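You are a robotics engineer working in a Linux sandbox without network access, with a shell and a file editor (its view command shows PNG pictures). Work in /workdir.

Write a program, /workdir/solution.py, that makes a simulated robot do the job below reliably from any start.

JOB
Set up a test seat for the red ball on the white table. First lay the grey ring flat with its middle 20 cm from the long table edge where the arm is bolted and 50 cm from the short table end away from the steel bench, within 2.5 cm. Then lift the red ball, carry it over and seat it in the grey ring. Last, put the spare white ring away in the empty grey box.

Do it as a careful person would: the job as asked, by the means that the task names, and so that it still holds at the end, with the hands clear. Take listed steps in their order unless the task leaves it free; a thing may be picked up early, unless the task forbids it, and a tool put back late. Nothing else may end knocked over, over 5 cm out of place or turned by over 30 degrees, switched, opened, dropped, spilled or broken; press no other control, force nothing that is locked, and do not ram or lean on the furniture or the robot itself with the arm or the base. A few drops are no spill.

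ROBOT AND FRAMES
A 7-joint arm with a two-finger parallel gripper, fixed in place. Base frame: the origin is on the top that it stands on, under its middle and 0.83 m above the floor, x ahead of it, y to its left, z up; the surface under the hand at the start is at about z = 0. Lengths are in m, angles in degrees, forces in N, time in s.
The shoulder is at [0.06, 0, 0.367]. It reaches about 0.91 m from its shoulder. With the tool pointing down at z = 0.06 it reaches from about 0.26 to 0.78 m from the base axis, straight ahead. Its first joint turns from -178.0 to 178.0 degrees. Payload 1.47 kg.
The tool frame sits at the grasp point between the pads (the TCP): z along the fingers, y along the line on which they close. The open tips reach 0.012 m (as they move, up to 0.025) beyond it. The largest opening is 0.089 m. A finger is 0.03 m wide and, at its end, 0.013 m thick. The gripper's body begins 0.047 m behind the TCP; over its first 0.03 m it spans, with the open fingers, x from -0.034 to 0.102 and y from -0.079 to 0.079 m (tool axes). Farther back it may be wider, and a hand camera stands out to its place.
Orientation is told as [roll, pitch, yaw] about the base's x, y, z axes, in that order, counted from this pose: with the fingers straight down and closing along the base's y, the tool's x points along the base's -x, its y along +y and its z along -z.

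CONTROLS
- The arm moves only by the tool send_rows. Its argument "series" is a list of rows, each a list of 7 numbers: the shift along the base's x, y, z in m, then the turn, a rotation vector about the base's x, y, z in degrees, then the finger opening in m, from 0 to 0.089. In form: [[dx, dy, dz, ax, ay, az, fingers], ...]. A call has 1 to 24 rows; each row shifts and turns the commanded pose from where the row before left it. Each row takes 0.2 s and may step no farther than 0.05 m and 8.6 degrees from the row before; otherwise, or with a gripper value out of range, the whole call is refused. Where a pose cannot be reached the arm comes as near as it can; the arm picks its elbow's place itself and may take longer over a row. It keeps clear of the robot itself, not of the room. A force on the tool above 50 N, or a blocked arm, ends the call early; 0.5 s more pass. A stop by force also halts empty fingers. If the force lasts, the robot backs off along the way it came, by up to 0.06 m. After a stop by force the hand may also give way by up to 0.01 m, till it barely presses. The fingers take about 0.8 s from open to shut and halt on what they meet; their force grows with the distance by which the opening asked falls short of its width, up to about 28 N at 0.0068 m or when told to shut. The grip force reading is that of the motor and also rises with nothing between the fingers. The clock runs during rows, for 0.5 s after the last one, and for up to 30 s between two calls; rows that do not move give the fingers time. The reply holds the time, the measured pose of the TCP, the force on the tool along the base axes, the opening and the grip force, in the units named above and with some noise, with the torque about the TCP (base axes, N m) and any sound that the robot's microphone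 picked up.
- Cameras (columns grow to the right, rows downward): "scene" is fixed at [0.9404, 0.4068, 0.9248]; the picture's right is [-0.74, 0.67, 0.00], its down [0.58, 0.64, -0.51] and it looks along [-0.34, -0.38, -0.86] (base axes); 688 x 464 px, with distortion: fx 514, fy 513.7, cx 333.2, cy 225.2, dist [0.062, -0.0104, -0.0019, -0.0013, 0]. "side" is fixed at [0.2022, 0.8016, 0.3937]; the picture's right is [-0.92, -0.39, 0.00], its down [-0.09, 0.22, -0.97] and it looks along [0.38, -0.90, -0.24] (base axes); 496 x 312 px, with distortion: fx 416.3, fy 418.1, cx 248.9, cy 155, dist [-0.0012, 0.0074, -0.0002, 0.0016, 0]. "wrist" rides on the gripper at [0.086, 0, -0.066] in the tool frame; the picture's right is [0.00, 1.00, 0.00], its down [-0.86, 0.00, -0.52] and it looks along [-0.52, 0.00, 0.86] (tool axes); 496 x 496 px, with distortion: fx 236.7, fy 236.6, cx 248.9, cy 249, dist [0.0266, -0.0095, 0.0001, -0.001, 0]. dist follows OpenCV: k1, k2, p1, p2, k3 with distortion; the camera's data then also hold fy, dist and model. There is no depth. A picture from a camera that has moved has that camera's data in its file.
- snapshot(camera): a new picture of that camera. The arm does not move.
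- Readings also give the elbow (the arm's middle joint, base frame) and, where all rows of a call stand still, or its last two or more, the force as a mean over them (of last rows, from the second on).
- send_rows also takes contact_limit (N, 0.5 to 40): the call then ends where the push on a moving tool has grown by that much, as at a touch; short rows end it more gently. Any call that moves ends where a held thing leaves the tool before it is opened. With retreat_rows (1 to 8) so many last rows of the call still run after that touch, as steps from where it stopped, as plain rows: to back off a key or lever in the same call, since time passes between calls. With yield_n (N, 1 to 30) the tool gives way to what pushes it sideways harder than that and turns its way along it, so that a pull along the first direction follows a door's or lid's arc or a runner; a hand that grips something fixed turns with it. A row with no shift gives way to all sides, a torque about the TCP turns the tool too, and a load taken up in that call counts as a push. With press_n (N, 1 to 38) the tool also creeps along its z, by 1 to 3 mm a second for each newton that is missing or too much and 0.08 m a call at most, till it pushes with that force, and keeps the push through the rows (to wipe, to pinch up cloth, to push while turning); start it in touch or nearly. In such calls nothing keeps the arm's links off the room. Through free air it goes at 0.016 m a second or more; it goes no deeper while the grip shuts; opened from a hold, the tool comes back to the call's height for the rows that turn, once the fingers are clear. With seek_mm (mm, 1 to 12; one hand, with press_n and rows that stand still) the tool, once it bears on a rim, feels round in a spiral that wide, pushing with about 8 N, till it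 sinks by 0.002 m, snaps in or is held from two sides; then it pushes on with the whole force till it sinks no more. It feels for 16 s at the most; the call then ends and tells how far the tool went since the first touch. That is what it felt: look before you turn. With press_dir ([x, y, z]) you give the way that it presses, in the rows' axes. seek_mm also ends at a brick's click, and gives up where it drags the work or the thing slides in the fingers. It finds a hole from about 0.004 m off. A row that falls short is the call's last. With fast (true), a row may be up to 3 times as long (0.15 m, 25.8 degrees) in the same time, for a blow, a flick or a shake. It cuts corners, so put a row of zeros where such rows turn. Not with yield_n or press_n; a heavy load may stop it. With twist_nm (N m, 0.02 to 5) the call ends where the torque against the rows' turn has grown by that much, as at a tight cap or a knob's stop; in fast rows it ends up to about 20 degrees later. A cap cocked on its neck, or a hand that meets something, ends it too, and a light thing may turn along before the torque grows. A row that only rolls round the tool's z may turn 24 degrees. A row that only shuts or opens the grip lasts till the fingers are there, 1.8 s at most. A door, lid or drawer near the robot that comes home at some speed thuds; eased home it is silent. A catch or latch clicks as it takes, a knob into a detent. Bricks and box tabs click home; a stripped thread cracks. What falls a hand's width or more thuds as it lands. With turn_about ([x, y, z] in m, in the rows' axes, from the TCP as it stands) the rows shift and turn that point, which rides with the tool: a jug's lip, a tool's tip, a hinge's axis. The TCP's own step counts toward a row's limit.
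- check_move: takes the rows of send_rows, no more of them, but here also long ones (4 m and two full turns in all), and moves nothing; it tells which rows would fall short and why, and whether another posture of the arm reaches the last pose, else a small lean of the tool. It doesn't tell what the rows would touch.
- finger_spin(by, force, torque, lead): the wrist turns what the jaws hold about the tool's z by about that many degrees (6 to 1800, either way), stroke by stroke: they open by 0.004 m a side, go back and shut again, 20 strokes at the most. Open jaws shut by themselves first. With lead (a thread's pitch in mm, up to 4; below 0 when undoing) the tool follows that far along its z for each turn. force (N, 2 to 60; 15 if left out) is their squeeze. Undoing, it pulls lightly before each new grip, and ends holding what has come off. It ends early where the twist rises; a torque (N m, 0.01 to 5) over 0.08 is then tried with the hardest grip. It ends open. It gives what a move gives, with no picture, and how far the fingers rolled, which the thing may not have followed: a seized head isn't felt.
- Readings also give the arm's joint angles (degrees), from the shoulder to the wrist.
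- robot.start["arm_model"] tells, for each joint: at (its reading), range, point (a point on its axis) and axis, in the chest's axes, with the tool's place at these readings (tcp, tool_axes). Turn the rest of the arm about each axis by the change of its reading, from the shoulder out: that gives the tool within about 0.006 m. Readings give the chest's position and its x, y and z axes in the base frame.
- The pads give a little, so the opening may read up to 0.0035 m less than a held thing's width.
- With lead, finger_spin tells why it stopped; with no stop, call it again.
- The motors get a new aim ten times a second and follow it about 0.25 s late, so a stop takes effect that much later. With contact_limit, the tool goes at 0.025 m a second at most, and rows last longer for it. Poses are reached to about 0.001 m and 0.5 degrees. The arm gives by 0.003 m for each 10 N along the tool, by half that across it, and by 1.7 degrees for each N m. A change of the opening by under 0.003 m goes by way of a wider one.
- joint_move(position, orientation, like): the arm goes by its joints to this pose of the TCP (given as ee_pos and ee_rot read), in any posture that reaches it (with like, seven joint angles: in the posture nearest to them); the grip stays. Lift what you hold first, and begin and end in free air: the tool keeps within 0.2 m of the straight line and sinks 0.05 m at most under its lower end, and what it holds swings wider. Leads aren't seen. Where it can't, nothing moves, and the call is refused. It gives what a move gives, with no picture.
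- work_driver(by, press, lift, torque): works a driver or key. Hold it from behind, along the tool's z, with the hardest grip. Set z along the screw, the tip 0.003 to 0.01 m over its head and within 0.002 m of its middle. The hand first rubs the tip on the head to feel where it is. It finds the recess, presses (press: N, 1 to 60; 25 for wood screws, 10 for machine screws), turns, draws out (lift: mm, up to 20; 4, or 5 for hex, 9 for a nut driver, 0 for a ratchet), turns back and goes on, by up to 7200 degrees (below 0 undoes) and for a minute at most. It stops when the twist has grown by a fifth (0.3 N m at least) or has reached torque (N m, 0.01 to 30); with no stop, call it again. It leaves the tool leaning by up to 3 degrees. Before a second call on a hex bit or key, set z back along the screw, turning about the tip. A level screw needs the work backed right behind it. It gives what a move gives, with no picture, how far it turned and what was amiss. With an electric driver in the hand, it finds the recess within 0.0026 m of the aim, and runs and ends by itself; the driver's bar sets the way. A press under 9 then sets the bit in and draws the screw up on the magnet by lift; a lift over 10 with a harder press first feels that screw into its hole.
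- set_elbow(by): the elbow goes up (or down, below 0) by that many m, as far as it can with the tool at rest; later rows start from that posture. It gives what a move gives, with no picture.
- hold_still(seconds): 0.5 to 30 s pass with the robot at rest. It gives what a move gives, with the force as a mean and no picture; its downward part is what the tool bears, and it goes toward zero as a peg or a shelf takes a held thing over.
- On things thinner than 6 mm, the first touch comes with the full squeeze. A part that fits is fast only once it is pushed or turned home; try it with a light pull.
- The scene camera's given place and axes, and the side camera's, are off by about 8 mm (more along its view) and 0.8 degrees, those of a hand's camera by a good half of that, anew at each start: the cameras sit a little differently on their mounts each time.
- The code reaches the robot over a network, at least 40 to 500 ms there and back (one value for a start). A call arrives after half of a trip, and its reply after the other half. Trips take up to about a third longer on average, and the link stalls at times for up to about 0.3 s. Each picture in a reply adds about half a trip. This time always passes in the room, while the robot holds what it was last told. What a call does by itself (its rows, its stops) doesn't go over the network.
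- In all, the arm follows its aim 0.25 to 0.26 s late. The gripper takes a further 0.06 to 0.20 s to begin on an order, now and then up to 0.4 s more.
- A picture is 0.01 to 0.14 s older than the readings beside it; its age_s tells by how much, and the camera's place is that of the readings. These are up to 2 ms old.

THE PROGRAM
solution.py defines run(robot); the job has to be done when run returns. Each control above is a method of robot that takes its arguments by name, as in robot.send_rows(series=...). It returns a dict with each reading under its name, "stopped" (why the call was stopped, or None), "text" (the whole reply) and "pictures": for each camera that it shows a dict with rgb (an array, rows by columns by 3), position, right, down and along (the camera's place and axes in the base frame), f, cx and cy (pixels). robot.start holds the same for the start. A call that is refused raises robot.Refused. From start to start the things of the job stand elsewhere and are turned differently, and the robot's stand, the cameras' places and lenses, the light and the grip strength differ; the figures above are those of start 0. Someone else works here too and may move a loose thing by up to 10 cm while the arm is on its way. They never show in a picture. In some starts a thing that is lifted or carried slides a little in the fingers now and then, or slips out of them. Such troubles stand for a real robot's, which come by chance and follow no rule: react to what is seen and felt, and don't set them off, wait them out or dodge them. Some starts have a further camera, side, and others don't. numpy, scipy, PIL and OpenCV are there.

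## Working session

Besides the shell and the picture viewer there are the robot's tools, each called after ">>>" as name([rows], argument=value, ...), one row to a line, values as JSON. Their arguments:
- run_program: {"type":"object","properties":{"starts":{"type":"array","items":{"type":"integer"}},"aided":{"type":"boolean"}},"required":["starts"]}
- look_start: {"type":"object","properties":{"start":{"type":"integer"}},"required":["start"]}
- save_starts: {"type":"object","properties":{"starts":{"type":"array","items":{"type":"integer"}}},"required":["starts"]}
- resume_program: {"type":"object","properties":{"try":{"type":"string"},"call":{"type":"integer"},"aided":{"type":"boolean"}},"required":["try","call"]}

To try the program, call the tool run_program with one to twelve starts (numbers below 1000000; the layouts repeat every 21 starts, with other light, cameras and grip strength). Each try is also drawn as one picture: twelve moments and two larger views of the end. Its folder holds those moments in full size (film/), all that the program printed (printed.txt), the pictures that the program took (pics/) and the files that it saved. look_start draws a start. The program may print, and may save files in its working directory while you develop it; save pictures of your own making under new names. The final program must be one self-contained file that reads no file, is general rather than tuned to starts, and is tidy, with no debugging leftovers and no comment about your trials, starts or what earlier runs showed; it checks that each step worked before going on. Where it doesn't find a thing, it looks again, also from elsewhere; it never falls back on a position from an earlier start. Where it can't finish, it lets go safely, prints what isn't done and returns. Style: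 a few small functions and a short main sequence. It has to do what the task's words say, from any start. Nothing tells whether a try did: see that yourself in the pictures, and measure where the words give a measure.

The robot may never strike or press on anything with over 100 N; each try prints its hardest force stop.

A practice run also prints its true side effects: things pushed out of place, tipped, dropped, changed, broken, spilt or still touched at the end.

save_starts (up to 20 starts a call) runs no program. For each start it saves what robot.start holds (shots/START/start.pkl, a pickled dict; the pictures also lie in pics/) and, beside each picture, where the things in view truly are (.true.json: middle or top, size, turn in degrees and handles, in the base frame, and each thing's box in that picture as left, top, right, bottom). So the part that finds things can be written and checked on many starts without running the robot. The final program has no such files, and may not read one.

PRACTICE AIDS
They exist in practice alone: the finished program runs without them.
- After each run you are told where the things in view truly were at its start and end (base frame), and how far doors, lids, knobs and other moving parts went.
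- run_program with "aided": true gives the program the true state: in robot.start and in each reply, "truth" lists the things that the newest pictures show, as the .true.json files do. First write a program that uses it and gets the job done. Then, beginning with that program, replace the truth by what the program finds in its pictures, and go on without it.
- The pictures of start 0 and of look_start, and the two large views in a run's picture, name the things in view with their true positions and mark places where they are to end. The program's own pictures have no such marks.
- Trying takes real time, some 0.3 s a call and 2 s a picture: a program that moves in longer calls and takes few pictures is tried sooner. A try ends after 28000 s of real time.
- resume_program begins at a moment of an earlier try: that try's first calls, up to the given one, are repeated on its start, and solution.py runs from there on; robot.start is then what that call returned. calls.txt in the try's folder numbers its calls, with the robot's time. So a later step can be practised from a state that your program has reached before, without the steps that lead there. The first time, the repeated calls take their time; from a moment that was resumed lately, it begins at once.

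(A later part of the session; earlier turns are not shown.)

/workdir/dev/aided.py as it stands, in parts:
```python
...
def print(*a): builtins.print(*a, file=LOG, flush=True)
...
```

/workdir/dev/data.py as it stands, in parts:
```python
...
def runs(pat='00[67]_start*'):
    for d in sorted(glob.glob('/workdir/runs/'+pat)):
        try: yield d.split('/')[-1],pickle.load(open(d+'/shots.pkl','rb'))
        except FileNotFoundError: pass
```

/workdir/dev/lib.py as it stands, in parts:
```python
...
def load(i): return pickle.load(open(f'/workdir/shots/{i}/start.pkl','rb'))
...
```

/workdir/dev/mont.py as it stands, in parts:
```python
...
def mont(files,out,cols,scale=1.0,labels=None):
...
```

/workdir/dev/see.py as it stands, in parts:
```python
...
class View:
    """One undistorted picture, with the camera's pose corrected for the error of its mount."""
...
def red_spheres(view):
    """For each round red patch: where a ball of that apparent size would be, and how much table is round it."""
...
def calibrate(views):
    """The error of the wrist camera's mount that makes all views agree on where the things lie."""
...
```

```bash
cd /workdir; cat dev/see.py; cat dev/t6.py; cat dev/data.py; cat dev/lib.py
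```

```text
import cv2
import numpy as np
from scipy import ndimage, optimize
from scipy.spatial.transform import Rotation

UP = np.array([0.0, 0.0, 1.0])
RING_R, HOLE_R, RING_H, BALL_R = 0.021, 0.0105, 0.008, 0.019
BOX_HALF, BOX_H, BOX_FLOOR = np.array([0.07, 0.10]), 0.06, 0.004


class View:
    """One undistorted picture, with the camera's pose corrected for the error of its mount."""

    def __init__(self, picture, mount=np.zeros(6)):
        self.lens = np.array([[picture["f"], 0, picture["cx"]],
                              [0, picture.get("fy", picture["f"]), picture["cy"]], [0, 0, 1]])
        dist = np.array(picture.get("dist", np.zeros(5)), float)
        self.rgb = cv2.undistort(np.ascontiguousarray(picture["rgb"]), self.lens, dist).astype(np.float32)
        self.told = np.array(picture["position"]), np.column_stack([picture[k] for k in ("right", "down", "along")])
        self.remount(mount)

    def remount(self, mount):
        origin, frame = self.told
        self.origin = origin + frame @ mount[:3]
        self.frame = frame @ Rotation.from_rotvec(mount[3:]).as_matrix()

    def pixels(self, points):
        seen = (points - self.origin) @ self.frame @ self.lens.T
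        return np.where(seen[..., 2:] > 0.01, seen[..., :2] / np.maximum(seen[..., 2:], 0.01), -99)

    def rays(self, pixels):
        rays = np.insert(np.asarray(pixels, float), 2, 1, axis=-1) @ np.linalg.inv(self.lens).T @ self.frame.T
        return rays / np.linalg.norm(rays, axis=-1, keepdims=True)

    def on_level(self, pixels, z):
        rays = self.rays(pixels)
        return self.origin + rays * (z - self.origin[2]) / np.minimum(rays[..., 2:], -1e-3)

    def colours(self, points):
        at = self.pixels(points).astype(np.float32)
        flat = at.reshape(-1, at.shape[-2], 2)
        return cv2.remap(self.rgb, flat, None, cv2.INTER_LINEAR).reshape(points.shape)

    def grid(self, z, step):
        """Points of the level z that the picture may show, as rows (y) and columns (x)."""
        middle = self.on_level(self.lens[:2, 2], z)
        span = np.arange(-1, 1, step / min(1.4 * self.origin[2], 0.5)) * min(1.4 * self.origin[2], 0.5)
        return middle + np.stack([*np.meshgrid(span, span), np.zeros((len(span),) * 2)], -1)


def brightness(rgb):
    return rgb.mean(-1)


def saturation(rgb):
    return np.ptp(rgb, axis=-1) / (rgb.max(-1) + 10)


def table_white(view):
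    plain = brightness(view.rgb)[saturation(view.rgb) < 0.3]
    return np.percentile(plain, 85)


def circle(centre, radius, count=32):
    turn = np.linspace(0, 2 * np.pi, count, endpoint=False)
    return centre + radius * np.column_stack([np.cos(turn), np.sin(turn), 0 * turn])


def edge_field(rgb, floor):
    """Edges of either sign and any contrast, as complex numbers with twice the edge's angle."""
    light = cv2.GaussianBlur(np.log(brightness(rgb) + 20), (0, 0), 0.8)
    down, across = np.gradient(light)
    slope = across + 1j * down
    return slope ** 2 / (cv2.GaussianBlur(np.abs(slope) ** 2, (0, 0), 2.5) + floor ** 2)


def outline_match(field, normals):
    """How well the edges fit an outline, given as an image of its normals, at each place."""
    kernel = normals ** 2 / np.sum(np.abs(normals) ** 2)
    return sum(cv2.filter2D(np.float32(part(field)), -1, np.float32(part(kernel)), borderType=cv2.BORDER_CONSTANT)
               for part in (np.real, np.imag))


def summit(score, grid, row, col):
    """The place of a peak of the score, finer than the grid."""
    patch = score[row - 1:row + 2, col - 1:col + 2]
    weight = patch - patch.min() + 1e-9
    def off(a, b, c): return 0.5 * (a - c) / min(a - 2 * b + c, -1e-9)
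    step = grid[0, 1, 0] - grid[0, 0, 0]
    return grid[row, col] + step * np.array([off(*patch[1]), off(*patch[:, 1]), 0])



def is_table(rgb, white):
    return (brightness(rgb) > 0.55 * white) & (saturation(rgb) < 0.35)


def find_rings(view, z=RING_H):
    """The centres of the top faces of the grey and the white ring, if they lie flat in sight."""
    grid = view.grid(z, 0.001)
    field = edge_field(view.colours(grid), 0.004)
    offset = np.arange(-25, 26) + 1j * np.arange(-25, 26)[:, None]
    score = np.mean([outline_match(field, np.exp(1j * np.angle(offset) - (np.abs(offset) - 1000 * r) ** 2 / 3))
                     for r in (RING_R, HOLE_R)], axis=0)
    peaks = np.argwhere(((score == ndimage.maximum_filter(score, 21)) & (score > 0.65))[1:-1, 1:-1]) + 1
    white, found = table_white(view), {}
    for row, col in sorted(peaks, key=lambda peak: -score[tuple(peak)]):
        centre = summit(score, grid, row, col)
        hole, face, around = (view.colours(circle(centre, r)) for r in (0.006, 0.016, 0.032))
        dim, shade, bright = np.percentile(brightness(face), [10, 50, 90])
        ground = np.median(brightness(around))
        if dim < 0.55 * bright or np.median(saturation(face)) > 0.2 or np.mean(saturation(around) > 0.35) > 0.4:
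            continue
        on_table = np.mean(is_table(around, white)) > 0.5
        if shade > 0.88 * ground and shade > 1.12 * np.median(brightness(hole)) and (on_table or score[row, col] > 1.15):
            found.setdefault("white", centre)
        elif 0.35 * ground < shade < 0.9 * ground and on_table:
            found.setdefault("grey", centre)
    return found


def red_spheres(view):
    """For each round red patch: where a ball of that apparent size would be, and how much table is round it."""
    red, green, blue = np.moveaxis(cv2.GaussianBlur(view.rgb, (0, 0), 0.7), -1, 0)
    mask = (red > 1.5 * np.maximum(green, blue) + 8).astype(np.uint8)
    for contour in cv2.findContours(mask, cv2.RETR_EXTERNAL, cv2.CHAIN_APPROX_NONE)[0]:
        hull = cv2.convexHull(contour)[:, 0]
        if len(hull) < 8:
            continue
        rays = view.rays(hull)
        axis = np.linalg.lstsq(rays, np.ones(len(rays)), rcond=None)[0]
        axis /= np.linalg.norm(axis)
        angles = np.arccos(np.clip(rays @ axis, -1, 1))
        centre = view.origin + axis * BALL_R / np.sin(angles.mean())
        outline = circle(0, BALL_R) @ np.linalg.svd(axis[None])[2][[1, 2, 0]]
        whole = cv2.contourArea(np.float32(view.pixels(centre + outline)))
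        if angles.std() < 0.06 * angles.mean() and cv2.contourArea(hull) > 0.7 * whole:
            yield centre, np.mean(is_table(view.colours(centre + 1.4 * outline), table_white(view)))


def find_ball(view, z=BALL_R):
    for centre, free in sorted(red_spheres(view), key=lambda sphere: -sphere[1]):
        place = view.on_level(view.pixels(centre), z)
        if free > 0.5 and np.linalg.norm(place - centre) < 0.2 * np.linalg.norm(place - view.origin):
            return {"ball": place}
    return {}


def calibrate(views):
    """The error of the wrist camera's mount that makes all views agree on where the things lie."""
    sightings = [(view, name, view.pixels(place), place[2])
                 for view in views for name, place in (find_rings(view) | find_ball(view)).items()]

    def misfit(mount):
        for view in views:
            view.remount(mount)
        errors = [mount / np.repeat([0.004, 0.008], 3)]
        for thing in {name for _, name, _, _ in sightings}:
            places = np.array([view.on_level(pixel, z) for view, name, pixel, z in sightings if name == thing])
            errors.append((places - places.mean(0))[:, :2].ravel() / 0.001)
        return np.concatenate(errors)
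    fit = optimize.least_squares(misfit, np.zeros(6), loss="soft_l1", x_scale=0.005)
    r=misfit(fit.x)
    return fit.x, len(sightings), np.abs(r[6:]).max()


def drop_offs(view):
    """Points where the bright table top meets the dark floor, and the outward direction at each."""
    grid, white = view.grid(0.0, 0.002), table_white(view)
    rgb = cv2.GaussianBlur(view.colours(grid), (0, 0), 1.0)
    rows, cols = np.nonzero(cv2.Canny(np.uint8(brightness(rgb)), 0.2 * white, 0.3 * white, L2gradient=True))
    down, across = (slope[rows, cols] for slope in np.gradient(brightness(rgb)))
    outward = -np.column_stack([across, down, 0 * down]) / (np.hypot(across, down)[:, None] + 1e-9)
    points = grid[rows, cols]
    inside, beyond = view.colours(points - 0.01 * outward), view.colours(points + 0.014 * outward)
    floor = (brightness(beyond) < 0.45 * brightness(inside)) & (brightness(beyond) > 3) & (saturation(beyond) < 0.35)
    keep = is_table(inside, white) & floor
    return points[keep], outward[keep]


def best_line(points, outward, normal, low, high):
    """The points on the best supported edge that faces along the normal and lies from low to high."""
    offsets = points @ normal
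    facing = (outward @ normal > 0.97) & (offsets > low) & (offsets < high)
    counts, bins = np.histogram(offsets[facing], np.arange(low, high, 0.004))
    return points[facing & (np.abs(offsets - bins[np.convolve(counts, [1, 1, 1], "same").argmax()] - 0.002) < 0.008)]


def heading(degrees):
    return np.array([np.cos(np.radians(degrees)), np.sin(np.radians(degrees)), 0.0])


def find_table(views):
    points, outward = map(np.vstack, zip(*map(drop_offs, views)))
    edge = max((best_line(points, outward, heading(a), 0.03, 0.35) for a in range(360)), key=len)
    if len(edge) < 100:
        return None
    along = np.linalg.svd(edge - edge.mean(0), full_matrices=False)[2][0]
    along *= np.sign(along[0])
    foot = edge.mean(0) - (edge.mean(0) @ along) * along
    end = best_line(points, outward, along, 0.6, 1.6)
    return along, foot, (np.median(end @ along) if len(end) > 30 else None), len(edge), len(end)


def find_box(view):
    """The middle and the turn of the grey box, from its rim."""
    step = 0.002
    grid, white = view.grid(BOX_H, step), table_white(view)
    rgb = view.colours(grid)
    field = edge_field(rgb, 0.01)
    grey = (saturation(rgb) < 0.25) & (brightness(rgb) > 0.15 * white) & (brightness(rgb) < 0.8 * white)
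    filled = cv2.blur(np.float32(grey), (55, 55)) > 0.85
    offset = step * (np.arange(-64, 65) + 1j * np.arange(-64, 65)[:, None])

    def match(degrees):
        turn = np.exp(1j * np.radians(degrees))
        x, y = np.abs((offset / turn).real) - BOX_HALF[0], np.abs((offset / turn).imag) - BOX_HALF[1]
        score = filled * outline_match(field, turn * np.where(x > y, 1, 1j) * np.exp(-(np.maximum(x, y) / 0.004) ** 2))
        row, col = np.add(np.unravel_index(score[1:-1, 1:-1].argmax(), score[1:-1, 1:-1].shape), 1)
        return score[row, col], degrees, summit(score, grid, row, col)
    rough = max(map(match, range(0, 180, 5)))[1]
    return max(map(match, range(rough - 3, rough + 4)))
from data import *; from see import *
import time,sys
from multiprocessing import Pool
cv2.setNumThreads(1); np.set_printoptions(suppress=True,precision=1,linewidth=200)
def job(a):
    n,sh=a; S={s['tag']:s for s in sh}; T=S['far']['T']; out=n[9:]
    views=[View(S[k]['pic']) for k in('home','near','left','right','far')]
    a0=find_table(views[:1])
    m,ns,mx=calibrate(views)
    along,foot,end,n1,n2=find_table(views)
    goal=foot*(1-.2/np.linalg.norm(foot))+(end-.5)*along
    out+=f" mount {m*1e3} n{ns} max{mx:.1f} ang0 {np.degrees(np.cross(a0[0],T['u'])[2]):.1f} goal {np.array([(goal-T['goal'])@T['u'],(goal-T['goal'])@T['v']])*1e3} {n1} {n2}"
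    out+='\n     '
    for tag,k in[('hover_grey','grey'),('low_grey','grey'),('over_ball','grey'),('hover_ball','ball'),('low_ball','ball'),('hover_white','white'),('low_white','white')]:
        v=View(S[tag]['pic'],m); f=find_ball(v) if k=='ball' else find_rings(v)
        out+=f" {(f[k]-S[tag]['T'][k])[:2]*1e3 if k in f else 'MISS '+tag}"
    out+='\n      box'
    for tag in('home','near','far','over_white','after_white'):
        sc,deg,c=find_box(View(S[tag]['pic'],m)); t=S[tag]['T']
        out+=f" | {sc:.2f}"+(f" {(c-t['box'])[:2]*1e3} {(deg-t['boxyaw']+90)%180-90:.0f}" if 'box' in t else '')
    return out
if __name__=='__main__':
    t=time.time()
    with Pool(2) as p: print('\n'.join(p.map(job,list(runs()))))
    print(time.time()-t)
import pickle,glob,numpy as np
def runs(pat='00[67]_start*'):
    for d in sorted(glob.glob('/workdir/runs/'+pat)):
        try: yield d.split('/')[-1],pickle.load(open(d+'/shots.pkl','rb'))
        except FileNotFoundError: pass
import pickle,json,numpy as np,cv2
def load(i): return pickle.load(open(f'/workdir/shots/{i}/start.pkl','rb'))
def truth(i):
    T={}
    for c in ('scene','wrist','side'):
        try: th=json.load(open(f'/workdir/shots/{i}/pics/000_{c}.true.json'))['things']
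        except FileNotFoundError: continue
        for t in th: T[(t['name'],tuple(t.get('centre',t.get('top'))))]=t
    out={}
    for (n,c),t in T.items():
        if n=='grey ball seat': out['grey']=np.array(c)
    for (n,c),t in T.items():
        if n=='ball seat' and np.hypot(*(np.array(c)-out['grey'])[:2])>0.01: out['white']=np.array(c)
        if n=='test ball' and c[2]<0.021: out['ball']=np.array(c)
        if n=='spare box': out['box']=np.array(c); out['boxyaw']=t['yaw']
        if 'table' in n:
            a=np.radians(t['yaw']+180); u=np.array([np.cos(a),np.sin(a),0]); v=np.array([-u[1],u[0],0])
            out['u']=u;out['v']=v;out['goal']=np.array(c)+.23*u-.07*v; out['corner']=out['goal']+.5*u+.2*v
    return out
def project(p,P):
    P=np.asarray(P,float); d=P-p['position']
    z=d@p['along']; x=d@p['right']/z; y=d@p['down']/z
    k1,k2,p1,p2,k3=p['dist']; r=x*x+y*y; g=1+k1*r+k2*r*r+k3*r**3
    return np.stack([p['cx']+p['f']*(x*g+2*p1*x*y+p2*(r+2*x*x)),p['cy']+p['fy']*(y*g+p1*(r+2*y*y)+2*p2*x*y)],-1),z
def ortho(p,x0,x1,y0,y1,res,z=0):
    X,Y=np.meshgrid(np.arange(x0,x1,res),np.arange(y1,y0,-res))
    uv,d=project(p,np.stack([X,Y,0*X+z],-1)); uv[d<0.02]=-1
    return cv2.remap(p['rgb'],uv.astype(np.float32),None,cv2.INTER_LINEAR)
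```

```bash
cd /workdir; cat dev/shots.py dev/mont.py dev/log.sh; ls runs/007_start26 runs/007_start26/pics | head -70; python3 dev/shots.py 007_start26 0.8 home near left right far low_grey over_ball low_ball over_white; cat runs/007_start28/log.txt | cut -c1-220 | head -40
```

```text
import pickle,sys,cv2
sys.path.insert(0,'/workdir/dev')
from mont import mont
sh=pickle.load(open(sys.argv[1]+'/shots.pkl','rb'))
if len(sys.argv)>3: sh=[s for s in sh if any(s['tag'].startswith(k) for k in sys.argv[3:])]
mont([s['pic']['rgb'][:,:,::-1] for s in sh],'/workdir/dev/m0.png',6,float(sys.argv[2]),[s['tag'] for s in sh])
import sys,cv2,numpy as np
def mont(files,out,cols,scale=1.0,labels=None):
    ims=[cv2.imread(f) if isinstance(f,str) else f for f in files]
    h=max(i.shape[0] for i in ims);w=max(i.shape[1] for i in ims)
    rows=(len(ims)+cols-1)//cols
    M=np.zeros((rows*h,cols*w,3),np.uint8)
    for k,i in enumerate(ims):
        i=i.copy()
        lab=labels[k] if labels else (files[k][-28:] if isinstance(files[k],str) else str(k))
        cv2.putText(i,str(lab),(4,16),0,0.5,(0,255,0),1)
        M[k//cols*h:k//cols*h+i.shape[0],k%cols*w:k%cols*w+i.shape[1]]=i
    if scale!=1: M=cv2.resize(M,None,fx=scale,fy=scale,interpolation=cv2.INTER_AREA if scale<1 else cv2.INTER_CUBIC)
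    cv2.imwrite(out,M)
if __name__=='__main__':
    mont(sys.argv[4:],sys.argv[1],int(sys.argv[2]),float(sys.argv[3]))
for d in "$@"; do echo "== $d"; grep -E "^(PLAN|NO|RESET|GRIP 0 |Trace|.*Error)|stopped|sound" $d/log.txt | cut -c1-200; done
runs/007_start26:
calls.txt
film
film.png
log.txt
pics
printed.txt
shots.pkl
solution.py

runs/007_start26/pics:
000_scene.json
000_scene.png
000_side.json
000_side.png
000_wrist.json
000_wrist.png
002_wrist.json
002_wrist.png
005_wrist.json
005_wrist.png
007_wrist.json
007_wrist.png
011_wrist.json
011_wrist.png
014_wrist.json
014_wrist.png
019_wrist.json
019_wrist.png
021_wrist.json
021_wrist.png
023_wrist.json
023_wrist.png
026_wrist.json
026_wrist.png
028_wrist.json
028_wrist.png
032_wrist.json
032_wrist.png
035_wrist.json
035_wrist.png
038_wrist.json
038_wrist.png
040_wrist.json
040_wrist.png
043_wrist.json
043_wrist.png
047_wrist.json
047_wrist.png
050_wrist.json
050_wrist.png
052_wrist.json
052_wrist.png
054_wrist.json
054_wrist.png
057_wrist.json
057_wrist.png
060_wrist.json
060_wrist.png
064_wrist.json
064_wrist.png
066_wrist.json
066_wrist.png
069_wrist.json
069_wrist.png
071_wrist.json
071_wrist.png
076_wrist.json
076_wrist.png
078_wrist.json
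MOVE 5.4 [ 0.3918 -0.05    0.3286 -0.     20.    ] err [ 0.1 -0.9  0.1  0.2  0.2] None [0.7, 0.1, 0.3] 0.089 [-2.7, -43.2, -7.7, 159.3, -2.7, 43.7, -7.8] []
MOVE 9.1 [ 0.475   0.0412  0.2201 70.     10.    ] err [ 0.  -0.8  0.  -0.1 -0. ] None [0.3, 0.2, 0.5] 0.089 [27.1, -3.0, -25.0, 140.5, 12.8, 39.3, -77.6] []
MOVE 16.4 [  0.475   -0.1212   0.2201 -70.      10.    ] err [ 0.4 -0.9 -0.4  0.2  0. ] None [0.5, 0.3, 0.5] 0.089 [5.1, -1.1, -18.7, 139.2, -14.3, 36.9, 67.3] []
MOVE 20.3 [ 0.7603 -0.05    0.3191 -0.     31.    ] err [ 0.8 -0.3 -0.2 -0.1 -0.1] None [-0.1, -0.5, 0.1] 0.089 [-6.9, 26.8, 2.9, 94.8, 2.3, 27.7, -6.4] []
GRIP 0.062 0.0621 0.2 [-0.2, -0.7, 0.2] [0.761, -0.0504, 0.3188] None
PLAN 0.0 [0.707 0.062 0.025 5.474 0.   ] [array([-0.        ,  0.        ,  0.02097495]), np.float64(0.03)] stretch 0.582
MOVE 25.4 [0.707  0.062  0.115  5.4738 0.    ] err [ 0.3 -0.6 -1.  -0.3  0. ] None [0.2, -0.2, -0.4] 0.0621 [3.7, 50.1, 2.4, 78.6, -2.2, 51.2, 1.3] []
MOVE 26.7 [0.707  0.062  0.06   5.4738 0.    ] err [ 1.4 -1.8  0.7 -0.3  0.1] None [0.3, 0.0, -0.5] 0.0621 [3.7, 56.2, 2.2, 77.2, -2.3, 46.5, 1.3] []
MOVE 28.2 [0.707  0.062  0.115  5.4738 0.    ] err [-0.1  0.   0.4 -0.3  0.1] None [-0.8, 0.0, 0.0] 0.0621 [3.7, 49.9, 2.4, 78.9, -2.1, 51.2, 1.4] []
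PLAN 0.0 [0.762 0.043 0.025 3.505 0.   ] [array([-0.        ,  0.        ,  0.02097495]), np.float64(0.03)] stretch 0.634
MOVE 30.5 [0.762  0.043  0.115  3.5052 0.    ] err [-0.3 -0.9 -0.3 -0.1  0. ] None [0.8, 0.1, 0.6] 0.0621 [2.5, 64.2, 1.8, 52.7, -1.6, 63.1, 0.6] []
MOVE 31.8 [0.762  0.043  0.06   3.5052 0.    ] err [ 1.  -0.1 -1.3 -0.1  0. ] None [0.8, -0.3, -0.3] 0.0621 [2.7, 70.8, 1.7, 49.8, -1.7, 59.3, 0.6] []
MOVE 33.3 [0.762  0.043  0.115  3.5052 0.    ] err [ 0.7 -0.2 -0.6 -0.1  0.1] None [0.1, 0.0, 0.1] 0.0621 [2.6, 64.4, 1.7, 52.5, -1.6, 63.1, 0.6] []
PLAN 0.5 [0.78  0.037 0.026 2.946 5.   ] [array([-0.0025   ,  0.       ,  0.0220571]), np.float64(0.03)] stretch 0.631
MOVE 35.0 [0.7717 0.0366 0.1158 2.9459 5.    ] err [ 0.3 -0.  -1.   0.2  0. ] None [0.3, -0.6, 0.6] 0.0621 [2.0, 61.1, 1.6, 59.7, -1.6, 54.2, 0.5] []
MOVE 36.3 [0.7765 0.0369 0.0611 2.9459 5.    ] err [-0.  -0.5  0.4  0.2  0. ] None [-0.3, -0.4, -0.1] 0.0621 [2.1, 68.5, 1.5, 55.0, -1.7, 51.5, 0.4] []
MOVE 38.4 [0.7796 0.037  0.0262 2.9459 5.    ] err [-0.6 -0.1  0.5  0.2  0. ] None [-0.6, -0.5, -0.2] 0.0621 [2.2, 74.4, 1.5, 49.9, -1.7, 50.7, 0.4] []
GRIP 0 0.042 21.0 [-0.6, 0.2, -0.2] [0.7792, 0.0368, 0.0257] None
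MOVE 42.7 [0.7717 0.0366 0.1158 2.9459 5.    ] err [ 1.  -1.4 -0.5  0.2  0. ] None [1.0, 1.1, 0.4] 0.042 [1.9, 61.2, 1.6, 59.4, -1.6, 54.5, 0.3] []
PLAN 0.5 [  0.451  -0.09    0.026 -12.995   5.   ] [array([-0.0025   ,  0.       ,  0.0220571]), np.float64(0.03)] stretch 0.32
MOVE 49.5 [  0.4429  -0.0884   0.1158 -12.9946   5.    ] err [ 1.  -0.1 -0.2  0.  -0.1] None [-0.4, 0.9, 0.4] 0.042 [-8.7, 9.8, -3.9, 149.1, 2.4, 16.2, -1.8] []
MOVE 51.6 [  0.4489  -0.0897   0.0461 -12.9946   5.    ] err [ 1.2 -0.2 -0.8  0.  -0.1] None [0.0, 1.0, -0.9] 0.042 [-10.9, 25.0, -1.0, 145.6, 5.2, 4.6, -4.0] []
MOVE 53.4 [  0.4506  -0.0901   0.0252 -12.9946   5.    ] err [ 0.9 -1.4  0.3  0.  -0.1] stopped in row 2: the force on the tool changed by as much a [-0.5, 0.0, -0.2] 0.042 [-11.8, 29.4, -0.3, 144.1, 5.3, 1.6, -4.4] []
GRIP 0.056 0.0561 0.1 [-0.2, 0.2, 0.6] [0.4514, -0.0915, 0.0255] None
MOVE 57.2 [  0.4429  -0.0884   0.1158 -12.9946   5.    ] err [ 1.1  0.1 -0.2  0.  -0.1] None [0.4, 0.6, 0.5] 0.0561 [-8.5, 9.8, -4.1, 149.1, 2.5, 16.2, -1.9] []
MOVE 59.7 [ 0.3918 -0.05    0.3286 -0.     20.    ] err [ 1.   0.8 -1.6  0.1 -0.1] None [0.0, 0.6, 0.1] 0.0561 [-5.6, -42.5, -4.4, 159.1, 0.2, 43.6, -9.6] []
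GRIP 0.062 0.0622 0.1 [-0.1, 0.5, -0.7] [0.393, -0.0495, 0.327] None
PLAN 0.0 [ 0.358  0.068  0.03  12.854  0.   ] [array([0.        , 0.        , 0.01138327]), np.float64(0.03)] stretch 0.247
MOVE 64.4 [ 0.358   0.068   0.1204 12.8541  0.    ] err [ 0.3  0.9 -0.1 -0.2  0.2] None [-0.5, -1.1, 1.2] 0.0622 [5.4, -2.6, 7.8, 162.6, 1.1, 19.8, -0.5] []
MOVE 65.7 [ 0.358   0.068   0.0654 12.8541  0.    ] err [ 0.7  1.5 -0.7 -0.2  0.2] None [-0.8, 0.6, 0.1] 0.0622 [7.1, 12.3, 4.1, 161.0, -7.5, 6.6, 5.9] []
MOVE 67.8 [ 0.358   0.068   0.0304 12.8541  0.    ] err [ 1.1  0.1 -2.1 -0.2  0.1] None [-1.6, -0.3, 0.0] 0.0622 [10.9, 22.2, -0.4, 158.8, -9.4, -1.1, 7.2] []
GRIP 0 0.0376 21.1 [-0.5, 0.6, 0.2] [0.3593, 0.0682, 0.0284] None
MOVE 72.2 [ 0.358   0.068   0.1204 12.8541  0.    ] err [ 1.5  0.8  0.1 -0.2  0.1] None [-0.1, -0.2, -0.1] 0.0376 [3.7, -2.5, 9.5, 162.3, 1.3, 20.1, -0.7] []
PLAN 0.0 [  0.451  -0.091   0.035 -13.102   0.   ] [array([0.        , 0.        , 0.01138327]), np.float64(0.03)] stretch 0.336
MOVE 75.9 [  0.451   -0.091    0.1254 -13.1016   0.    ] err [ 0.4  0.7 -1.4  0.1  0.1] None [0.0, 0.5, -0.6] 0.0376 [-9.1, 10.7, -3.6, 143.4, 1.0, 25.8, -0.6] []
MOVE 78.0 [  0.451   -0.091    0.0554 -13.1016   0.    ] err [-0.1  0.4 -1.1  0.1  0.2] None [0.0, 0.2, -0.3] 0.0376 [-10.1, 23.7, -2.3, 142.1, 2.9, 14.0, -2.0] []
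MOVE 80.1 [  0.451   -0.091    0.0334 -13.1016   0.    ] err [ 0.8  0.1 -0.2  0.1  0.1] stopped in row 2: the force on the tool changed by as much a [-1.3, -0.8, -0.3] 0.0376 [-10.6, 28.1, -1.8, 140.9, 3.3, 10.9, -2.3] [
GRIP 0.052 0.0522 0.0 [0.0, 0.5, 0.1] [0.4518, -0.0909, 0.0331] None
MOVE 83.8 [  0.451   -0.091    0.1254 -13.1016   0.    ] err [-0.6 -0.5  0.   0.1 -0. ] None [0.3, -0.8, 0.0] 0.0522 [-10.8, 10.4, -2.4, 143.4, 2.0, 26.2, -1.9] []
MOVE 86.5 [ 0.3918 -0.05    0.3286 -0.     20.    ] err [ 0.   1.1  1.8  0.  -0.3] None [0.5, 0.2, 0.4] 0.0522 [-6.8, -42.7, -3.2, 158.6, 1.6, 44.7, -10.5] []Traceback (most recent call last):
  File "/workdir/dev/shots.py", line 4, in <module>
    sh=pickle.load(open(sys.argv[1]+'/shots.pkl','rb'))
                   ~~~~^^^^^^^^^^^^^^^^^^^^^^^^^^^^^^^
FileNotFoundError: [Errno 2] No such file or directory: '007_start26/shots.pkl'
```

View /workdir/start0/pics/000_scene.png

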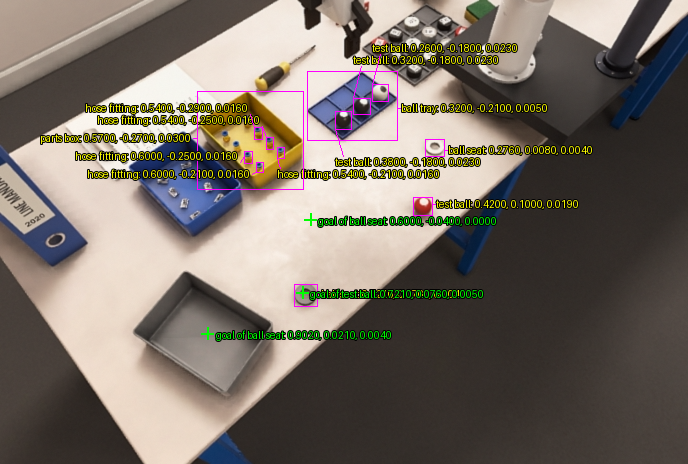

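```bash
cd /workdir; python3 - <<'E'
import pickle,sys
sys.path.insert(0,'dev')
from mont import mont
sh=pickle.load(open('runs/007_start26/shots.pkl','rb'))
S={s['tag']:s for s in sh}
tags=['home','near','left','right','far','low_grey','over_ball','low_ball','lifted_ball','lifted_white','over_white','after_white']
mont([S[t]['pic']['rgb'][:,:,::-1] for t in tags],'dev/m0.png',4,0.8,tags)
E
```

```text
(no output)
```

View /workdir/dev/m0.png

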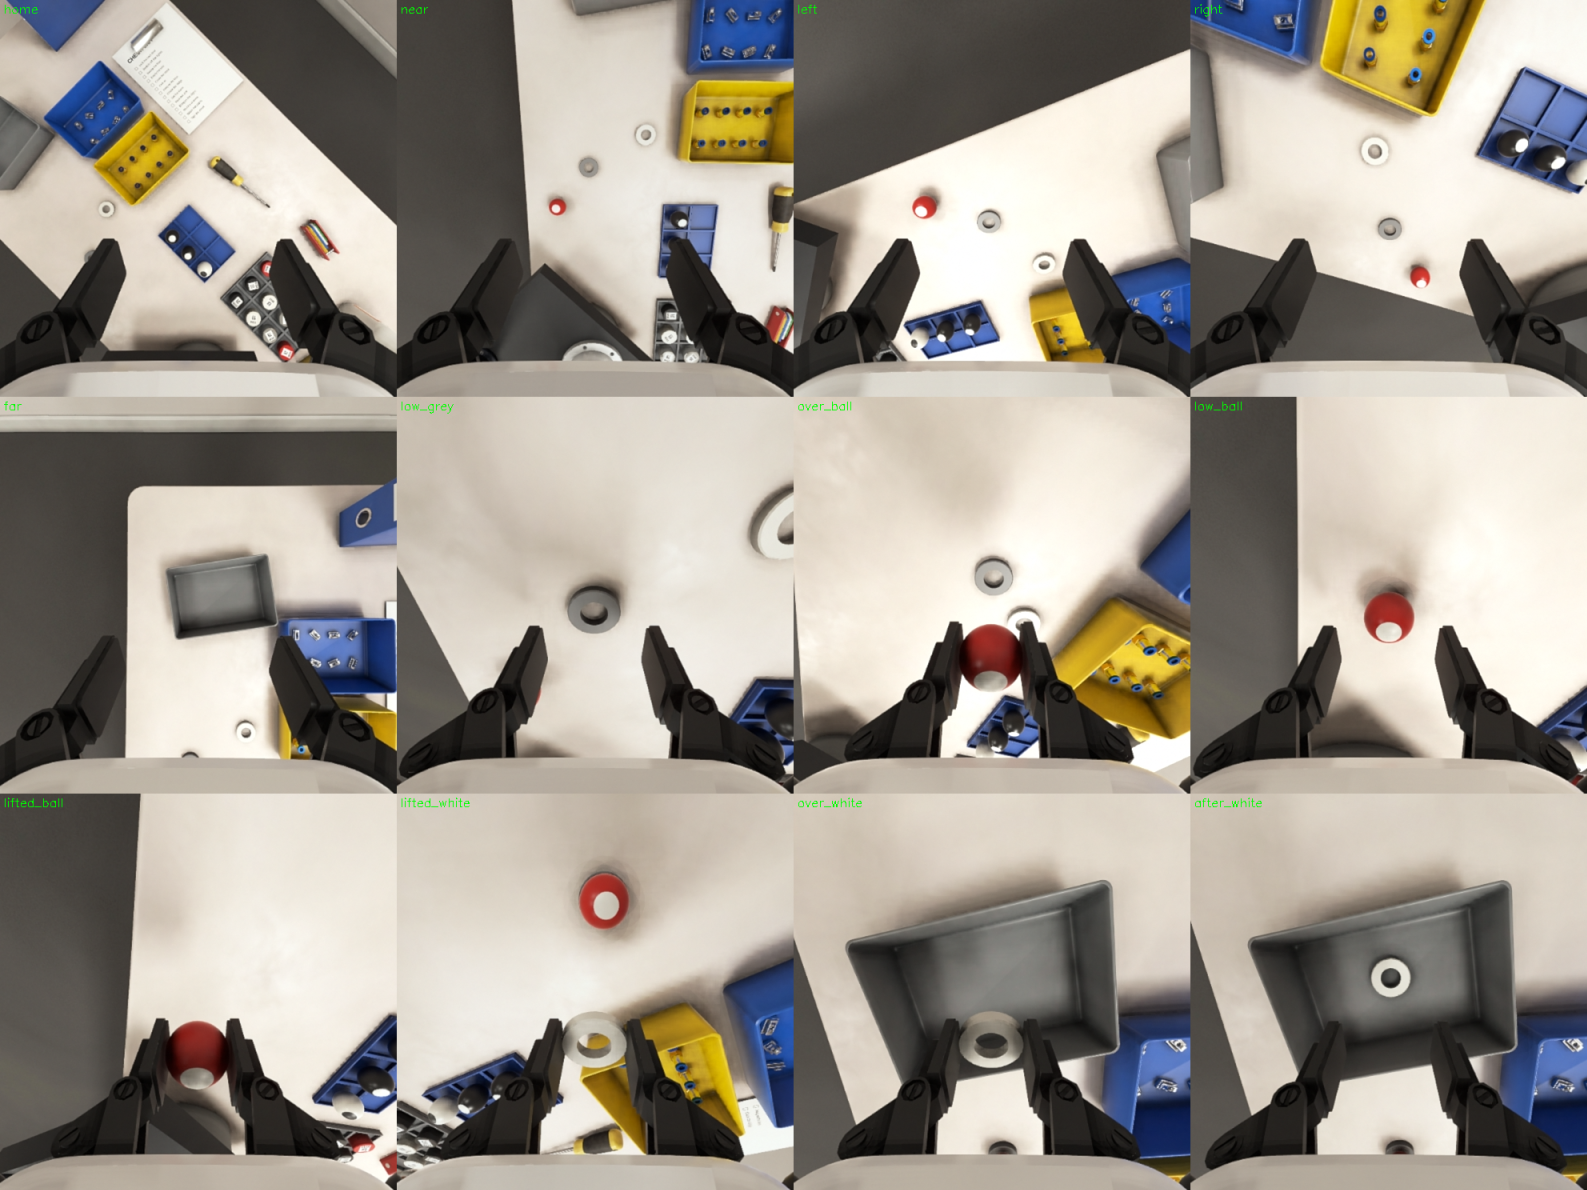

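```bash
cd /workdir; grep -n -B6 -A12 "blocked" runs/007_start31/log.txt | cut -c1-260 | head -50; tail -5 runs/007_start28/printed.txt runs/007_start22/printed.txt; cat > dev/t7.py <<'E'
from data import *; from see import *
import time,sys
from multiprocessing import Pool
cv2.setNumThreads(1); np.set_printoptions(suppress=True,precision=1,linewidth=200)
def axes(yaw, tilt):
    return Rotation.from_euler("ZY", [yaw, -tilt], degrees=True).as_matrix() @ np.diag([1.0, -1.0, -1.0])
def job(a):
    n,sh=a; S={s['tag']:s for s in sh}; out=n[9:]
    m,ns,mx=calibrate([View(S[k]['pic']) for k in('home','near','left','right','far')])
    for tag in('shut_ball','lifted_ball','over_ball','down_ball'):
        if tag not in S: continue
        s=S[tag]; v=View(s['pic'],m); R=axes(*s['pose'][3:])
        tb=[np.array(t['centre']) for t in s['truth'] if t['name']=='test ball']
        tb=min(tb,key=lambda c:np.linalg.norm(c-s['pose'][:3])) if tb else None
        c=[c for c,f in red_spheres(v) if np.linalg.norm(c-s['pose'][:3])<.04]
        out+=f" | true {(tb-s['pose'][:3])@R*1e3 if tb is not None else None} seen {(c[0]-s['pose'][:3])@R*1e3 if c else None}"
    return out
if __name__=='__main__':
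    with Pool(2) as p: print('\n'.join(p.map(job,list(runs()))))
E
cd dev; python3 t7.py
```

```text
16-GRIP 0.056 0.0556 0.1 [0.2, 0.8, 0.8] [0.3223, -0.384, 0.029] None
17-MOVE 48.0 [  0.3031  -0.3503   0.1106 -55.2457  25.    ] err [ 1.2  0.2  0.1  0.1 -0.2] None [0.0, -0.1, 0.8] 0.0556 [-51.0, 16.7, -6.5, 155.9, -9.6, -17.5, 8.1] []
18-MOVE 51.4 [  0.2768  -0.2772   0.3286 -45.      20.    ] err [ 0.5  0.7 -0.1  0.1 -0. ] None [0.4, -0.1, 0.6] 0.0556 [-75.7, -41.1, 21.4, 155.9, 25.4, 45.7, -27.1] []
19-GRIP 0.062 0.0624 0.0 [-0.1, -0.7, -0.4] [0.2773, -0.2768, 0.3285] None
20-PLAN 0.5 [  0.243  -0.121   0.032 -33.398  -5.   ] [array([0.        , 0.        , 0.01264594]), np.float64(0.03)] stretch 0.185
21-MOVE 56.1 [  0.2495  -0.1249   0.1213 -33.3985  -5.    ] err [ 0.8  0.5  0.8 -0.1 -0. ] None [0.5, 0.4, 0.4] 0.0624 [-67.2, -18.8, 42.6, 172.3, 27.8, 29.7, -18.4] []
22:MOVE 57.3 [  0.2455  -0.1223   0.0665 -33.3985  -5.    ] err [ 4.1 -1.7 44.7 -0.1 -0.1] stopped in row 3: the arm was blocked (arm near the robot's  [0.0, -0.7, 0.3] 0.0624 [-68.9, -14.8, 43.9, 172.5, 26.4, 25.7, -17.4] []
23-clock: 57.3
24-ee_pos: [0.2496, -0.124, 0.1112]
25-ee_rot: [-0.3, -5.1, 146.5]
26-force: [0.0, -0.7, 0.3]
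27-ft_torque: [0.01, 0.04, -0.02]
28-width: 0.0624
29-gripper_force: 0.1
30-joint angles: [-68.9, -14.8, 43.9, 172.5, 26.4, 25.7, -17.4]
31-elbow: [0.0798, 0.0485, 0.6585]
32-joints allow a turn about the tool's z of: [10.0, -170.0]
33-chest position: [0.0001, 0.0, 0.367]
34-chest axes: [[1.0, 0.0, 0.0], [0.0, 1.0, 0.0], [0.0, 0.0, 1.0]]
35-stops so far: 1
36:stopped in row 3: the arm was blocked (arm near the robot's body); the commanded pose is now the measured one
37:MOVE 59.0 [  0.2429  -0.1206   0.0316 -33.3985  -5.    ] err [ 5.4 -3.2 61.7 -0.1 -0.1] stopped in row 2: the arm was blocked (arm near the robot's  [0.4, -0.5, -0.3] 0.0624 [-73.3, -7.7, 46.3, 172.9, 20.4, 18.6, -13.5] []
38-clock: 59.0
39-ee_pos: [0.2483, -0.1238, 0.0933]
40-ee_rot: [-0.3, -5.1, 146.5]
41-force: [0.4, -0.5, -0.3]
42-ft_torque: [-0.01, -0.02, 0.01]
43-width: 0.0624
44-gripper_force: 0.0
45-joint angles: [-73.3, -7.7, 46.3, 172.9, 20.4, 18.6, -13.5]
46-elbow: [0.0961, 0.0151, 0.6637]
47-joints allow a turn about the tool's z of: [0.0, -170.0]
48-chest position: [0.0001, 0.0, 0.367]
49-chest axes: [[1.0, 0.0, 0.0], [0.0, 1.0, 0.0], [0.0, 0.0, 1.0]]
50-stops so far: 2
51:stopped in row 2: the arm was blocked (arm near the robot's body); the commanded pose is now the measured one
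52-GRIP 0 0.0001 18.6 [0.0, -0.2, -1.0] [0.2483, -0.1238, 0.0932] None
53-MOVE 62.0 [  0.2495  -0.1249   0.1213 -33.3985  -5.    ] err [-0.1 -0.3 -0.1 -0.1 -0.1] None [-0.7, 0.0, -0.5] 0.0001 [-67.0, -18.4, 41.9, 172.4, 27.2, 29.4, -18.3] []
54-PLAN 0.0 [  0.322  -0.383   0.037 -55.625   0.   ] [array([0.        , 0.        , 0.01264594]), np.float64(0.029590338110893993)] stretch 0.397
55-MOVE 66.8 [  0.322   -0.383    0.1266 -55.625    0.    ] err [-0.1 -0.2 -0.5  0.3 -0.3] None [-0.2, 0.0, -0.1] 0.0001 [-85.5, 22.1, 29.1, 129.1, -19.5, 33.2, 13.7] []
56-MOVE 68.9 [  0.322   -0.383    0.0566 -55.625    0.    ] err [ 0.4 -0.2 -0.3 -0.2 -0.2] None [0.4, 0.4, 0.0] 0.0001 [-80.1, 32.9, 21.9, 127.2, -28.9, 24.8, 21.0] []
57-MOVE 70.4 [  0.322   -0.383    0.0346 -55.625    0.    ] err [ 0.4 -0.4 -0.3 -0.2 -0.3] None [-0.5, -0.6, 0.5] 0.0001 [-77.8, 36.3, 19.1, 126.1, -30.8, 22.4, 22.5] []
58-GRIP 0.052 0.0519 0.0 [0.2, 0.5, -0.5] [0.3224, -0.3833, 0.0343] None
59-MOVE 74.4 [  0.322   -0.383    0.1266 -55.625    0.    ] err [ 0.1 -0.7 -0.  -0.1 -0.1] None [0.6, 0.8, -0.3] 0.0519 [-84.8, 21.9, 28.4, 129.1, -19.0, 32.9, 13.7] []
60-MOVE 77.1 [  0.2768  -0.2772   0.3286 -45.      20.    ] err [ 0.2 -0.4 -0.3  0.1 -0. ] None [0.1, -0.5, 0.2] 0.0519 [-78.8, -41.7, 24.1, 155.6, 28.2, 46.6, -29.2] []
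61-GRIP 0.062 0.0622 0.1 [0.2, 0.6, -0.5] [0.2767, -0.2779, 0.3284] None
62-PLAN 0.833 [   0.231   -0.367    0.025 -140.017    0.   ] [array([-0.        ,  0.        ,  0.02097495]), np.float64(0.023975084267836157)] stretch 0.342
63-MOVE 85.1 [   0.231    -0.367     0.115  -140.0173    0.    ] err [ 0.5 -0.7 -0.8  0.2  0. ] None [-0.1, 0.1, 0.5] 0.0622 [-119.0, 21.8, 50.3, 140.6, -35.1, 29.8, 100.3] []
0 | true [-0.1  0.4 11.1] seen None | true [ 0.1 -0.3 11.6] seen [-0.6  0.8  8.9] | true [-0.4 -0.5 11.1] seen [-1.4  0.4 10. ] | true [ 0.3  0.6 10.8] seen [-2.   0.3 11.3]
2 | true [-0.1  0.  15.8] seen [-0.7  0.9 14.5] | true [ 0.  -0.6 15.6] seen [-3.5 -0.4 17.8] | true [ 0.2  0.1 15.6] seen [-4.5 -0.5 17.8] | true [-0.1 -0.3 15.4] seen [-3.6 -0.3 18.2]
8 | true [-1.1  0.2 15. ] seen [-0.6 -2.7 14.7] | true [-1.2 -0.2 15.1] seen [-3.1 -2.  16.1] | true [-1.2  0.2 14.3] seen [-3.2 -1.3 16.5] | true [-1.2  0.2 14.7] seen [-3.3 -1.5 17.4]
9 | true [ 0.7 -0.  11.8] seen [ 2.4  1.4 10.6] | true [ 0.6 -0.2 12.1] seen [-0.3  1.2 12.6] | true [ 0.5  0.3 11.4] seen [-0.8  0.6 13.5] | true [ 0.8  0.1 11.4] seen [-0.8  1.1 14.5]
22 | true [ 0.2  0.2 13.6] seen [ 2.4  0.2 12.9] | true [-0.3  0.6 13.3] seen [ 0.1  0.9 14.1] | true [ 0.4  0.2 13.9] seen [-0.6  0.7 14.5] | true [ 0.7  0.7 13.5] seen [-0.6  0.9 15.6]
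24 | true [-2.6  0.3 11.3] seen [-2.6  3.3 11.6] | true [-2.  -0.4 11. ] seen [-7.1  2.7 14.3] | true [-2.8  0.2 11.5] seen [-7.4  2.9 14.3] | true [-2.8  0.3 11.2] seen [-6.9  2.4 14.4]
25 | true [-0.4  0.2 13.5] seen None | true [-0.8 -0.7 13.3] seen [-1.4 -0.6 14.8] | true [-0.  -0.4  8.4] seen [-1.2 -0.   9.5] | true [-0.1  0.2  8.6] seen [-1.2  0.2 10.5]
26 | true [-0.2  0.2  9.9] seen None | true [-1.  -0.3  9.7] seen [-2.   1.6 11.2] | true [-1.3 -0.2 10. ] seen [-2.9  1.3 11.7] | true [-0.6  0.1 10.4] seen [-3.5  1.2 13.2]
27 | true [-0.4  0.4 11.9] seen None | true [-0.5  0.  12.6] seen [-2.4 -1.5 12.8] | true [-0.6 -0.1 12.1] seen [-4.2 -1.6 14. ] | true [-0.5  0.6 11.8] seen [-4.3 -1.4 14.4]
28 | true [-1.3 -0.1  9.4] seen [0.9 0.7 6. ] | true [-1.4 -0.5  9.5] seen [-1.   0.5  7.3] | true [-1.4  0.   9. ] seen [-3.1 -0.6  8.3] | true [-0.8  0.3  9.2] seen [-4.2 -0.7 10.7]
31 | true [-0.7  0.3 74.6] seen None | true [  0.1  -0.2 102.6] seen None | true [-190.1  173.1  104.1] seen None | true [-189.5  175.1   12.3] seen None
32 | true [-0.4  0.5 11.6] seen [3.6 1.6 9.1] | true [ 0.4 -0.  12. ] seen [ 0.1  2.  12.7] | true [-0.2  0.5 11.8] seen [-0.4  1.7 13.5] | true [-0.1  0.3 11.8] seen [ 0.7  1.7 12.9]
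33 | true [ 0.6 -0.1 10.9] seen [-0.4 -1.4 11. ] | true [ 0.6 -0.5  4.8] seen [-2.9 -1.5  6.6] | true [ 0.1 -0.2  5.5] seen [-3.4 -1.   6.7] | true [ 0.3 -0.3  5.7] seen [-3.4 -1.3  7.8]
35 | true [-0.6 -0.2 10.7] seen None | true [-0.4 -0.2 10.2] seen [-3.4 -0.7 12.4] | true [-0.2 -0.1 10.4] seen [-3.5 -0.8 12.1] | true [-0.2 -0.2 10.3] seen [-2.6 -0.8 12.3]
38 | true [-0.5  0.3 10.9] seen [-5.3 -1.6 13.5] | true [-0.5  0.3 10.9] seen [-6.2 -2.  14.2] | true [0.1 0.2 7.6] seen [-4.6 -2.6 10.3] | true [-0.5 -0.4  3.5] seen [-4.2 -2.5  6.8]
39 | true [-2.   0.2 15.4] seen [ 1.2 -2.  11.2] | true [-1.3 -0.3 14.8] seen [-2.9 -3.  17.1] | true [ 0.9 -0.2 11.3] seen [-1.3 -2.6 13.3] | true [ 0.2 -0.1 11.2] seen [-0.2 -3.1 13.2]tail: option used in invalid context -- 5
```

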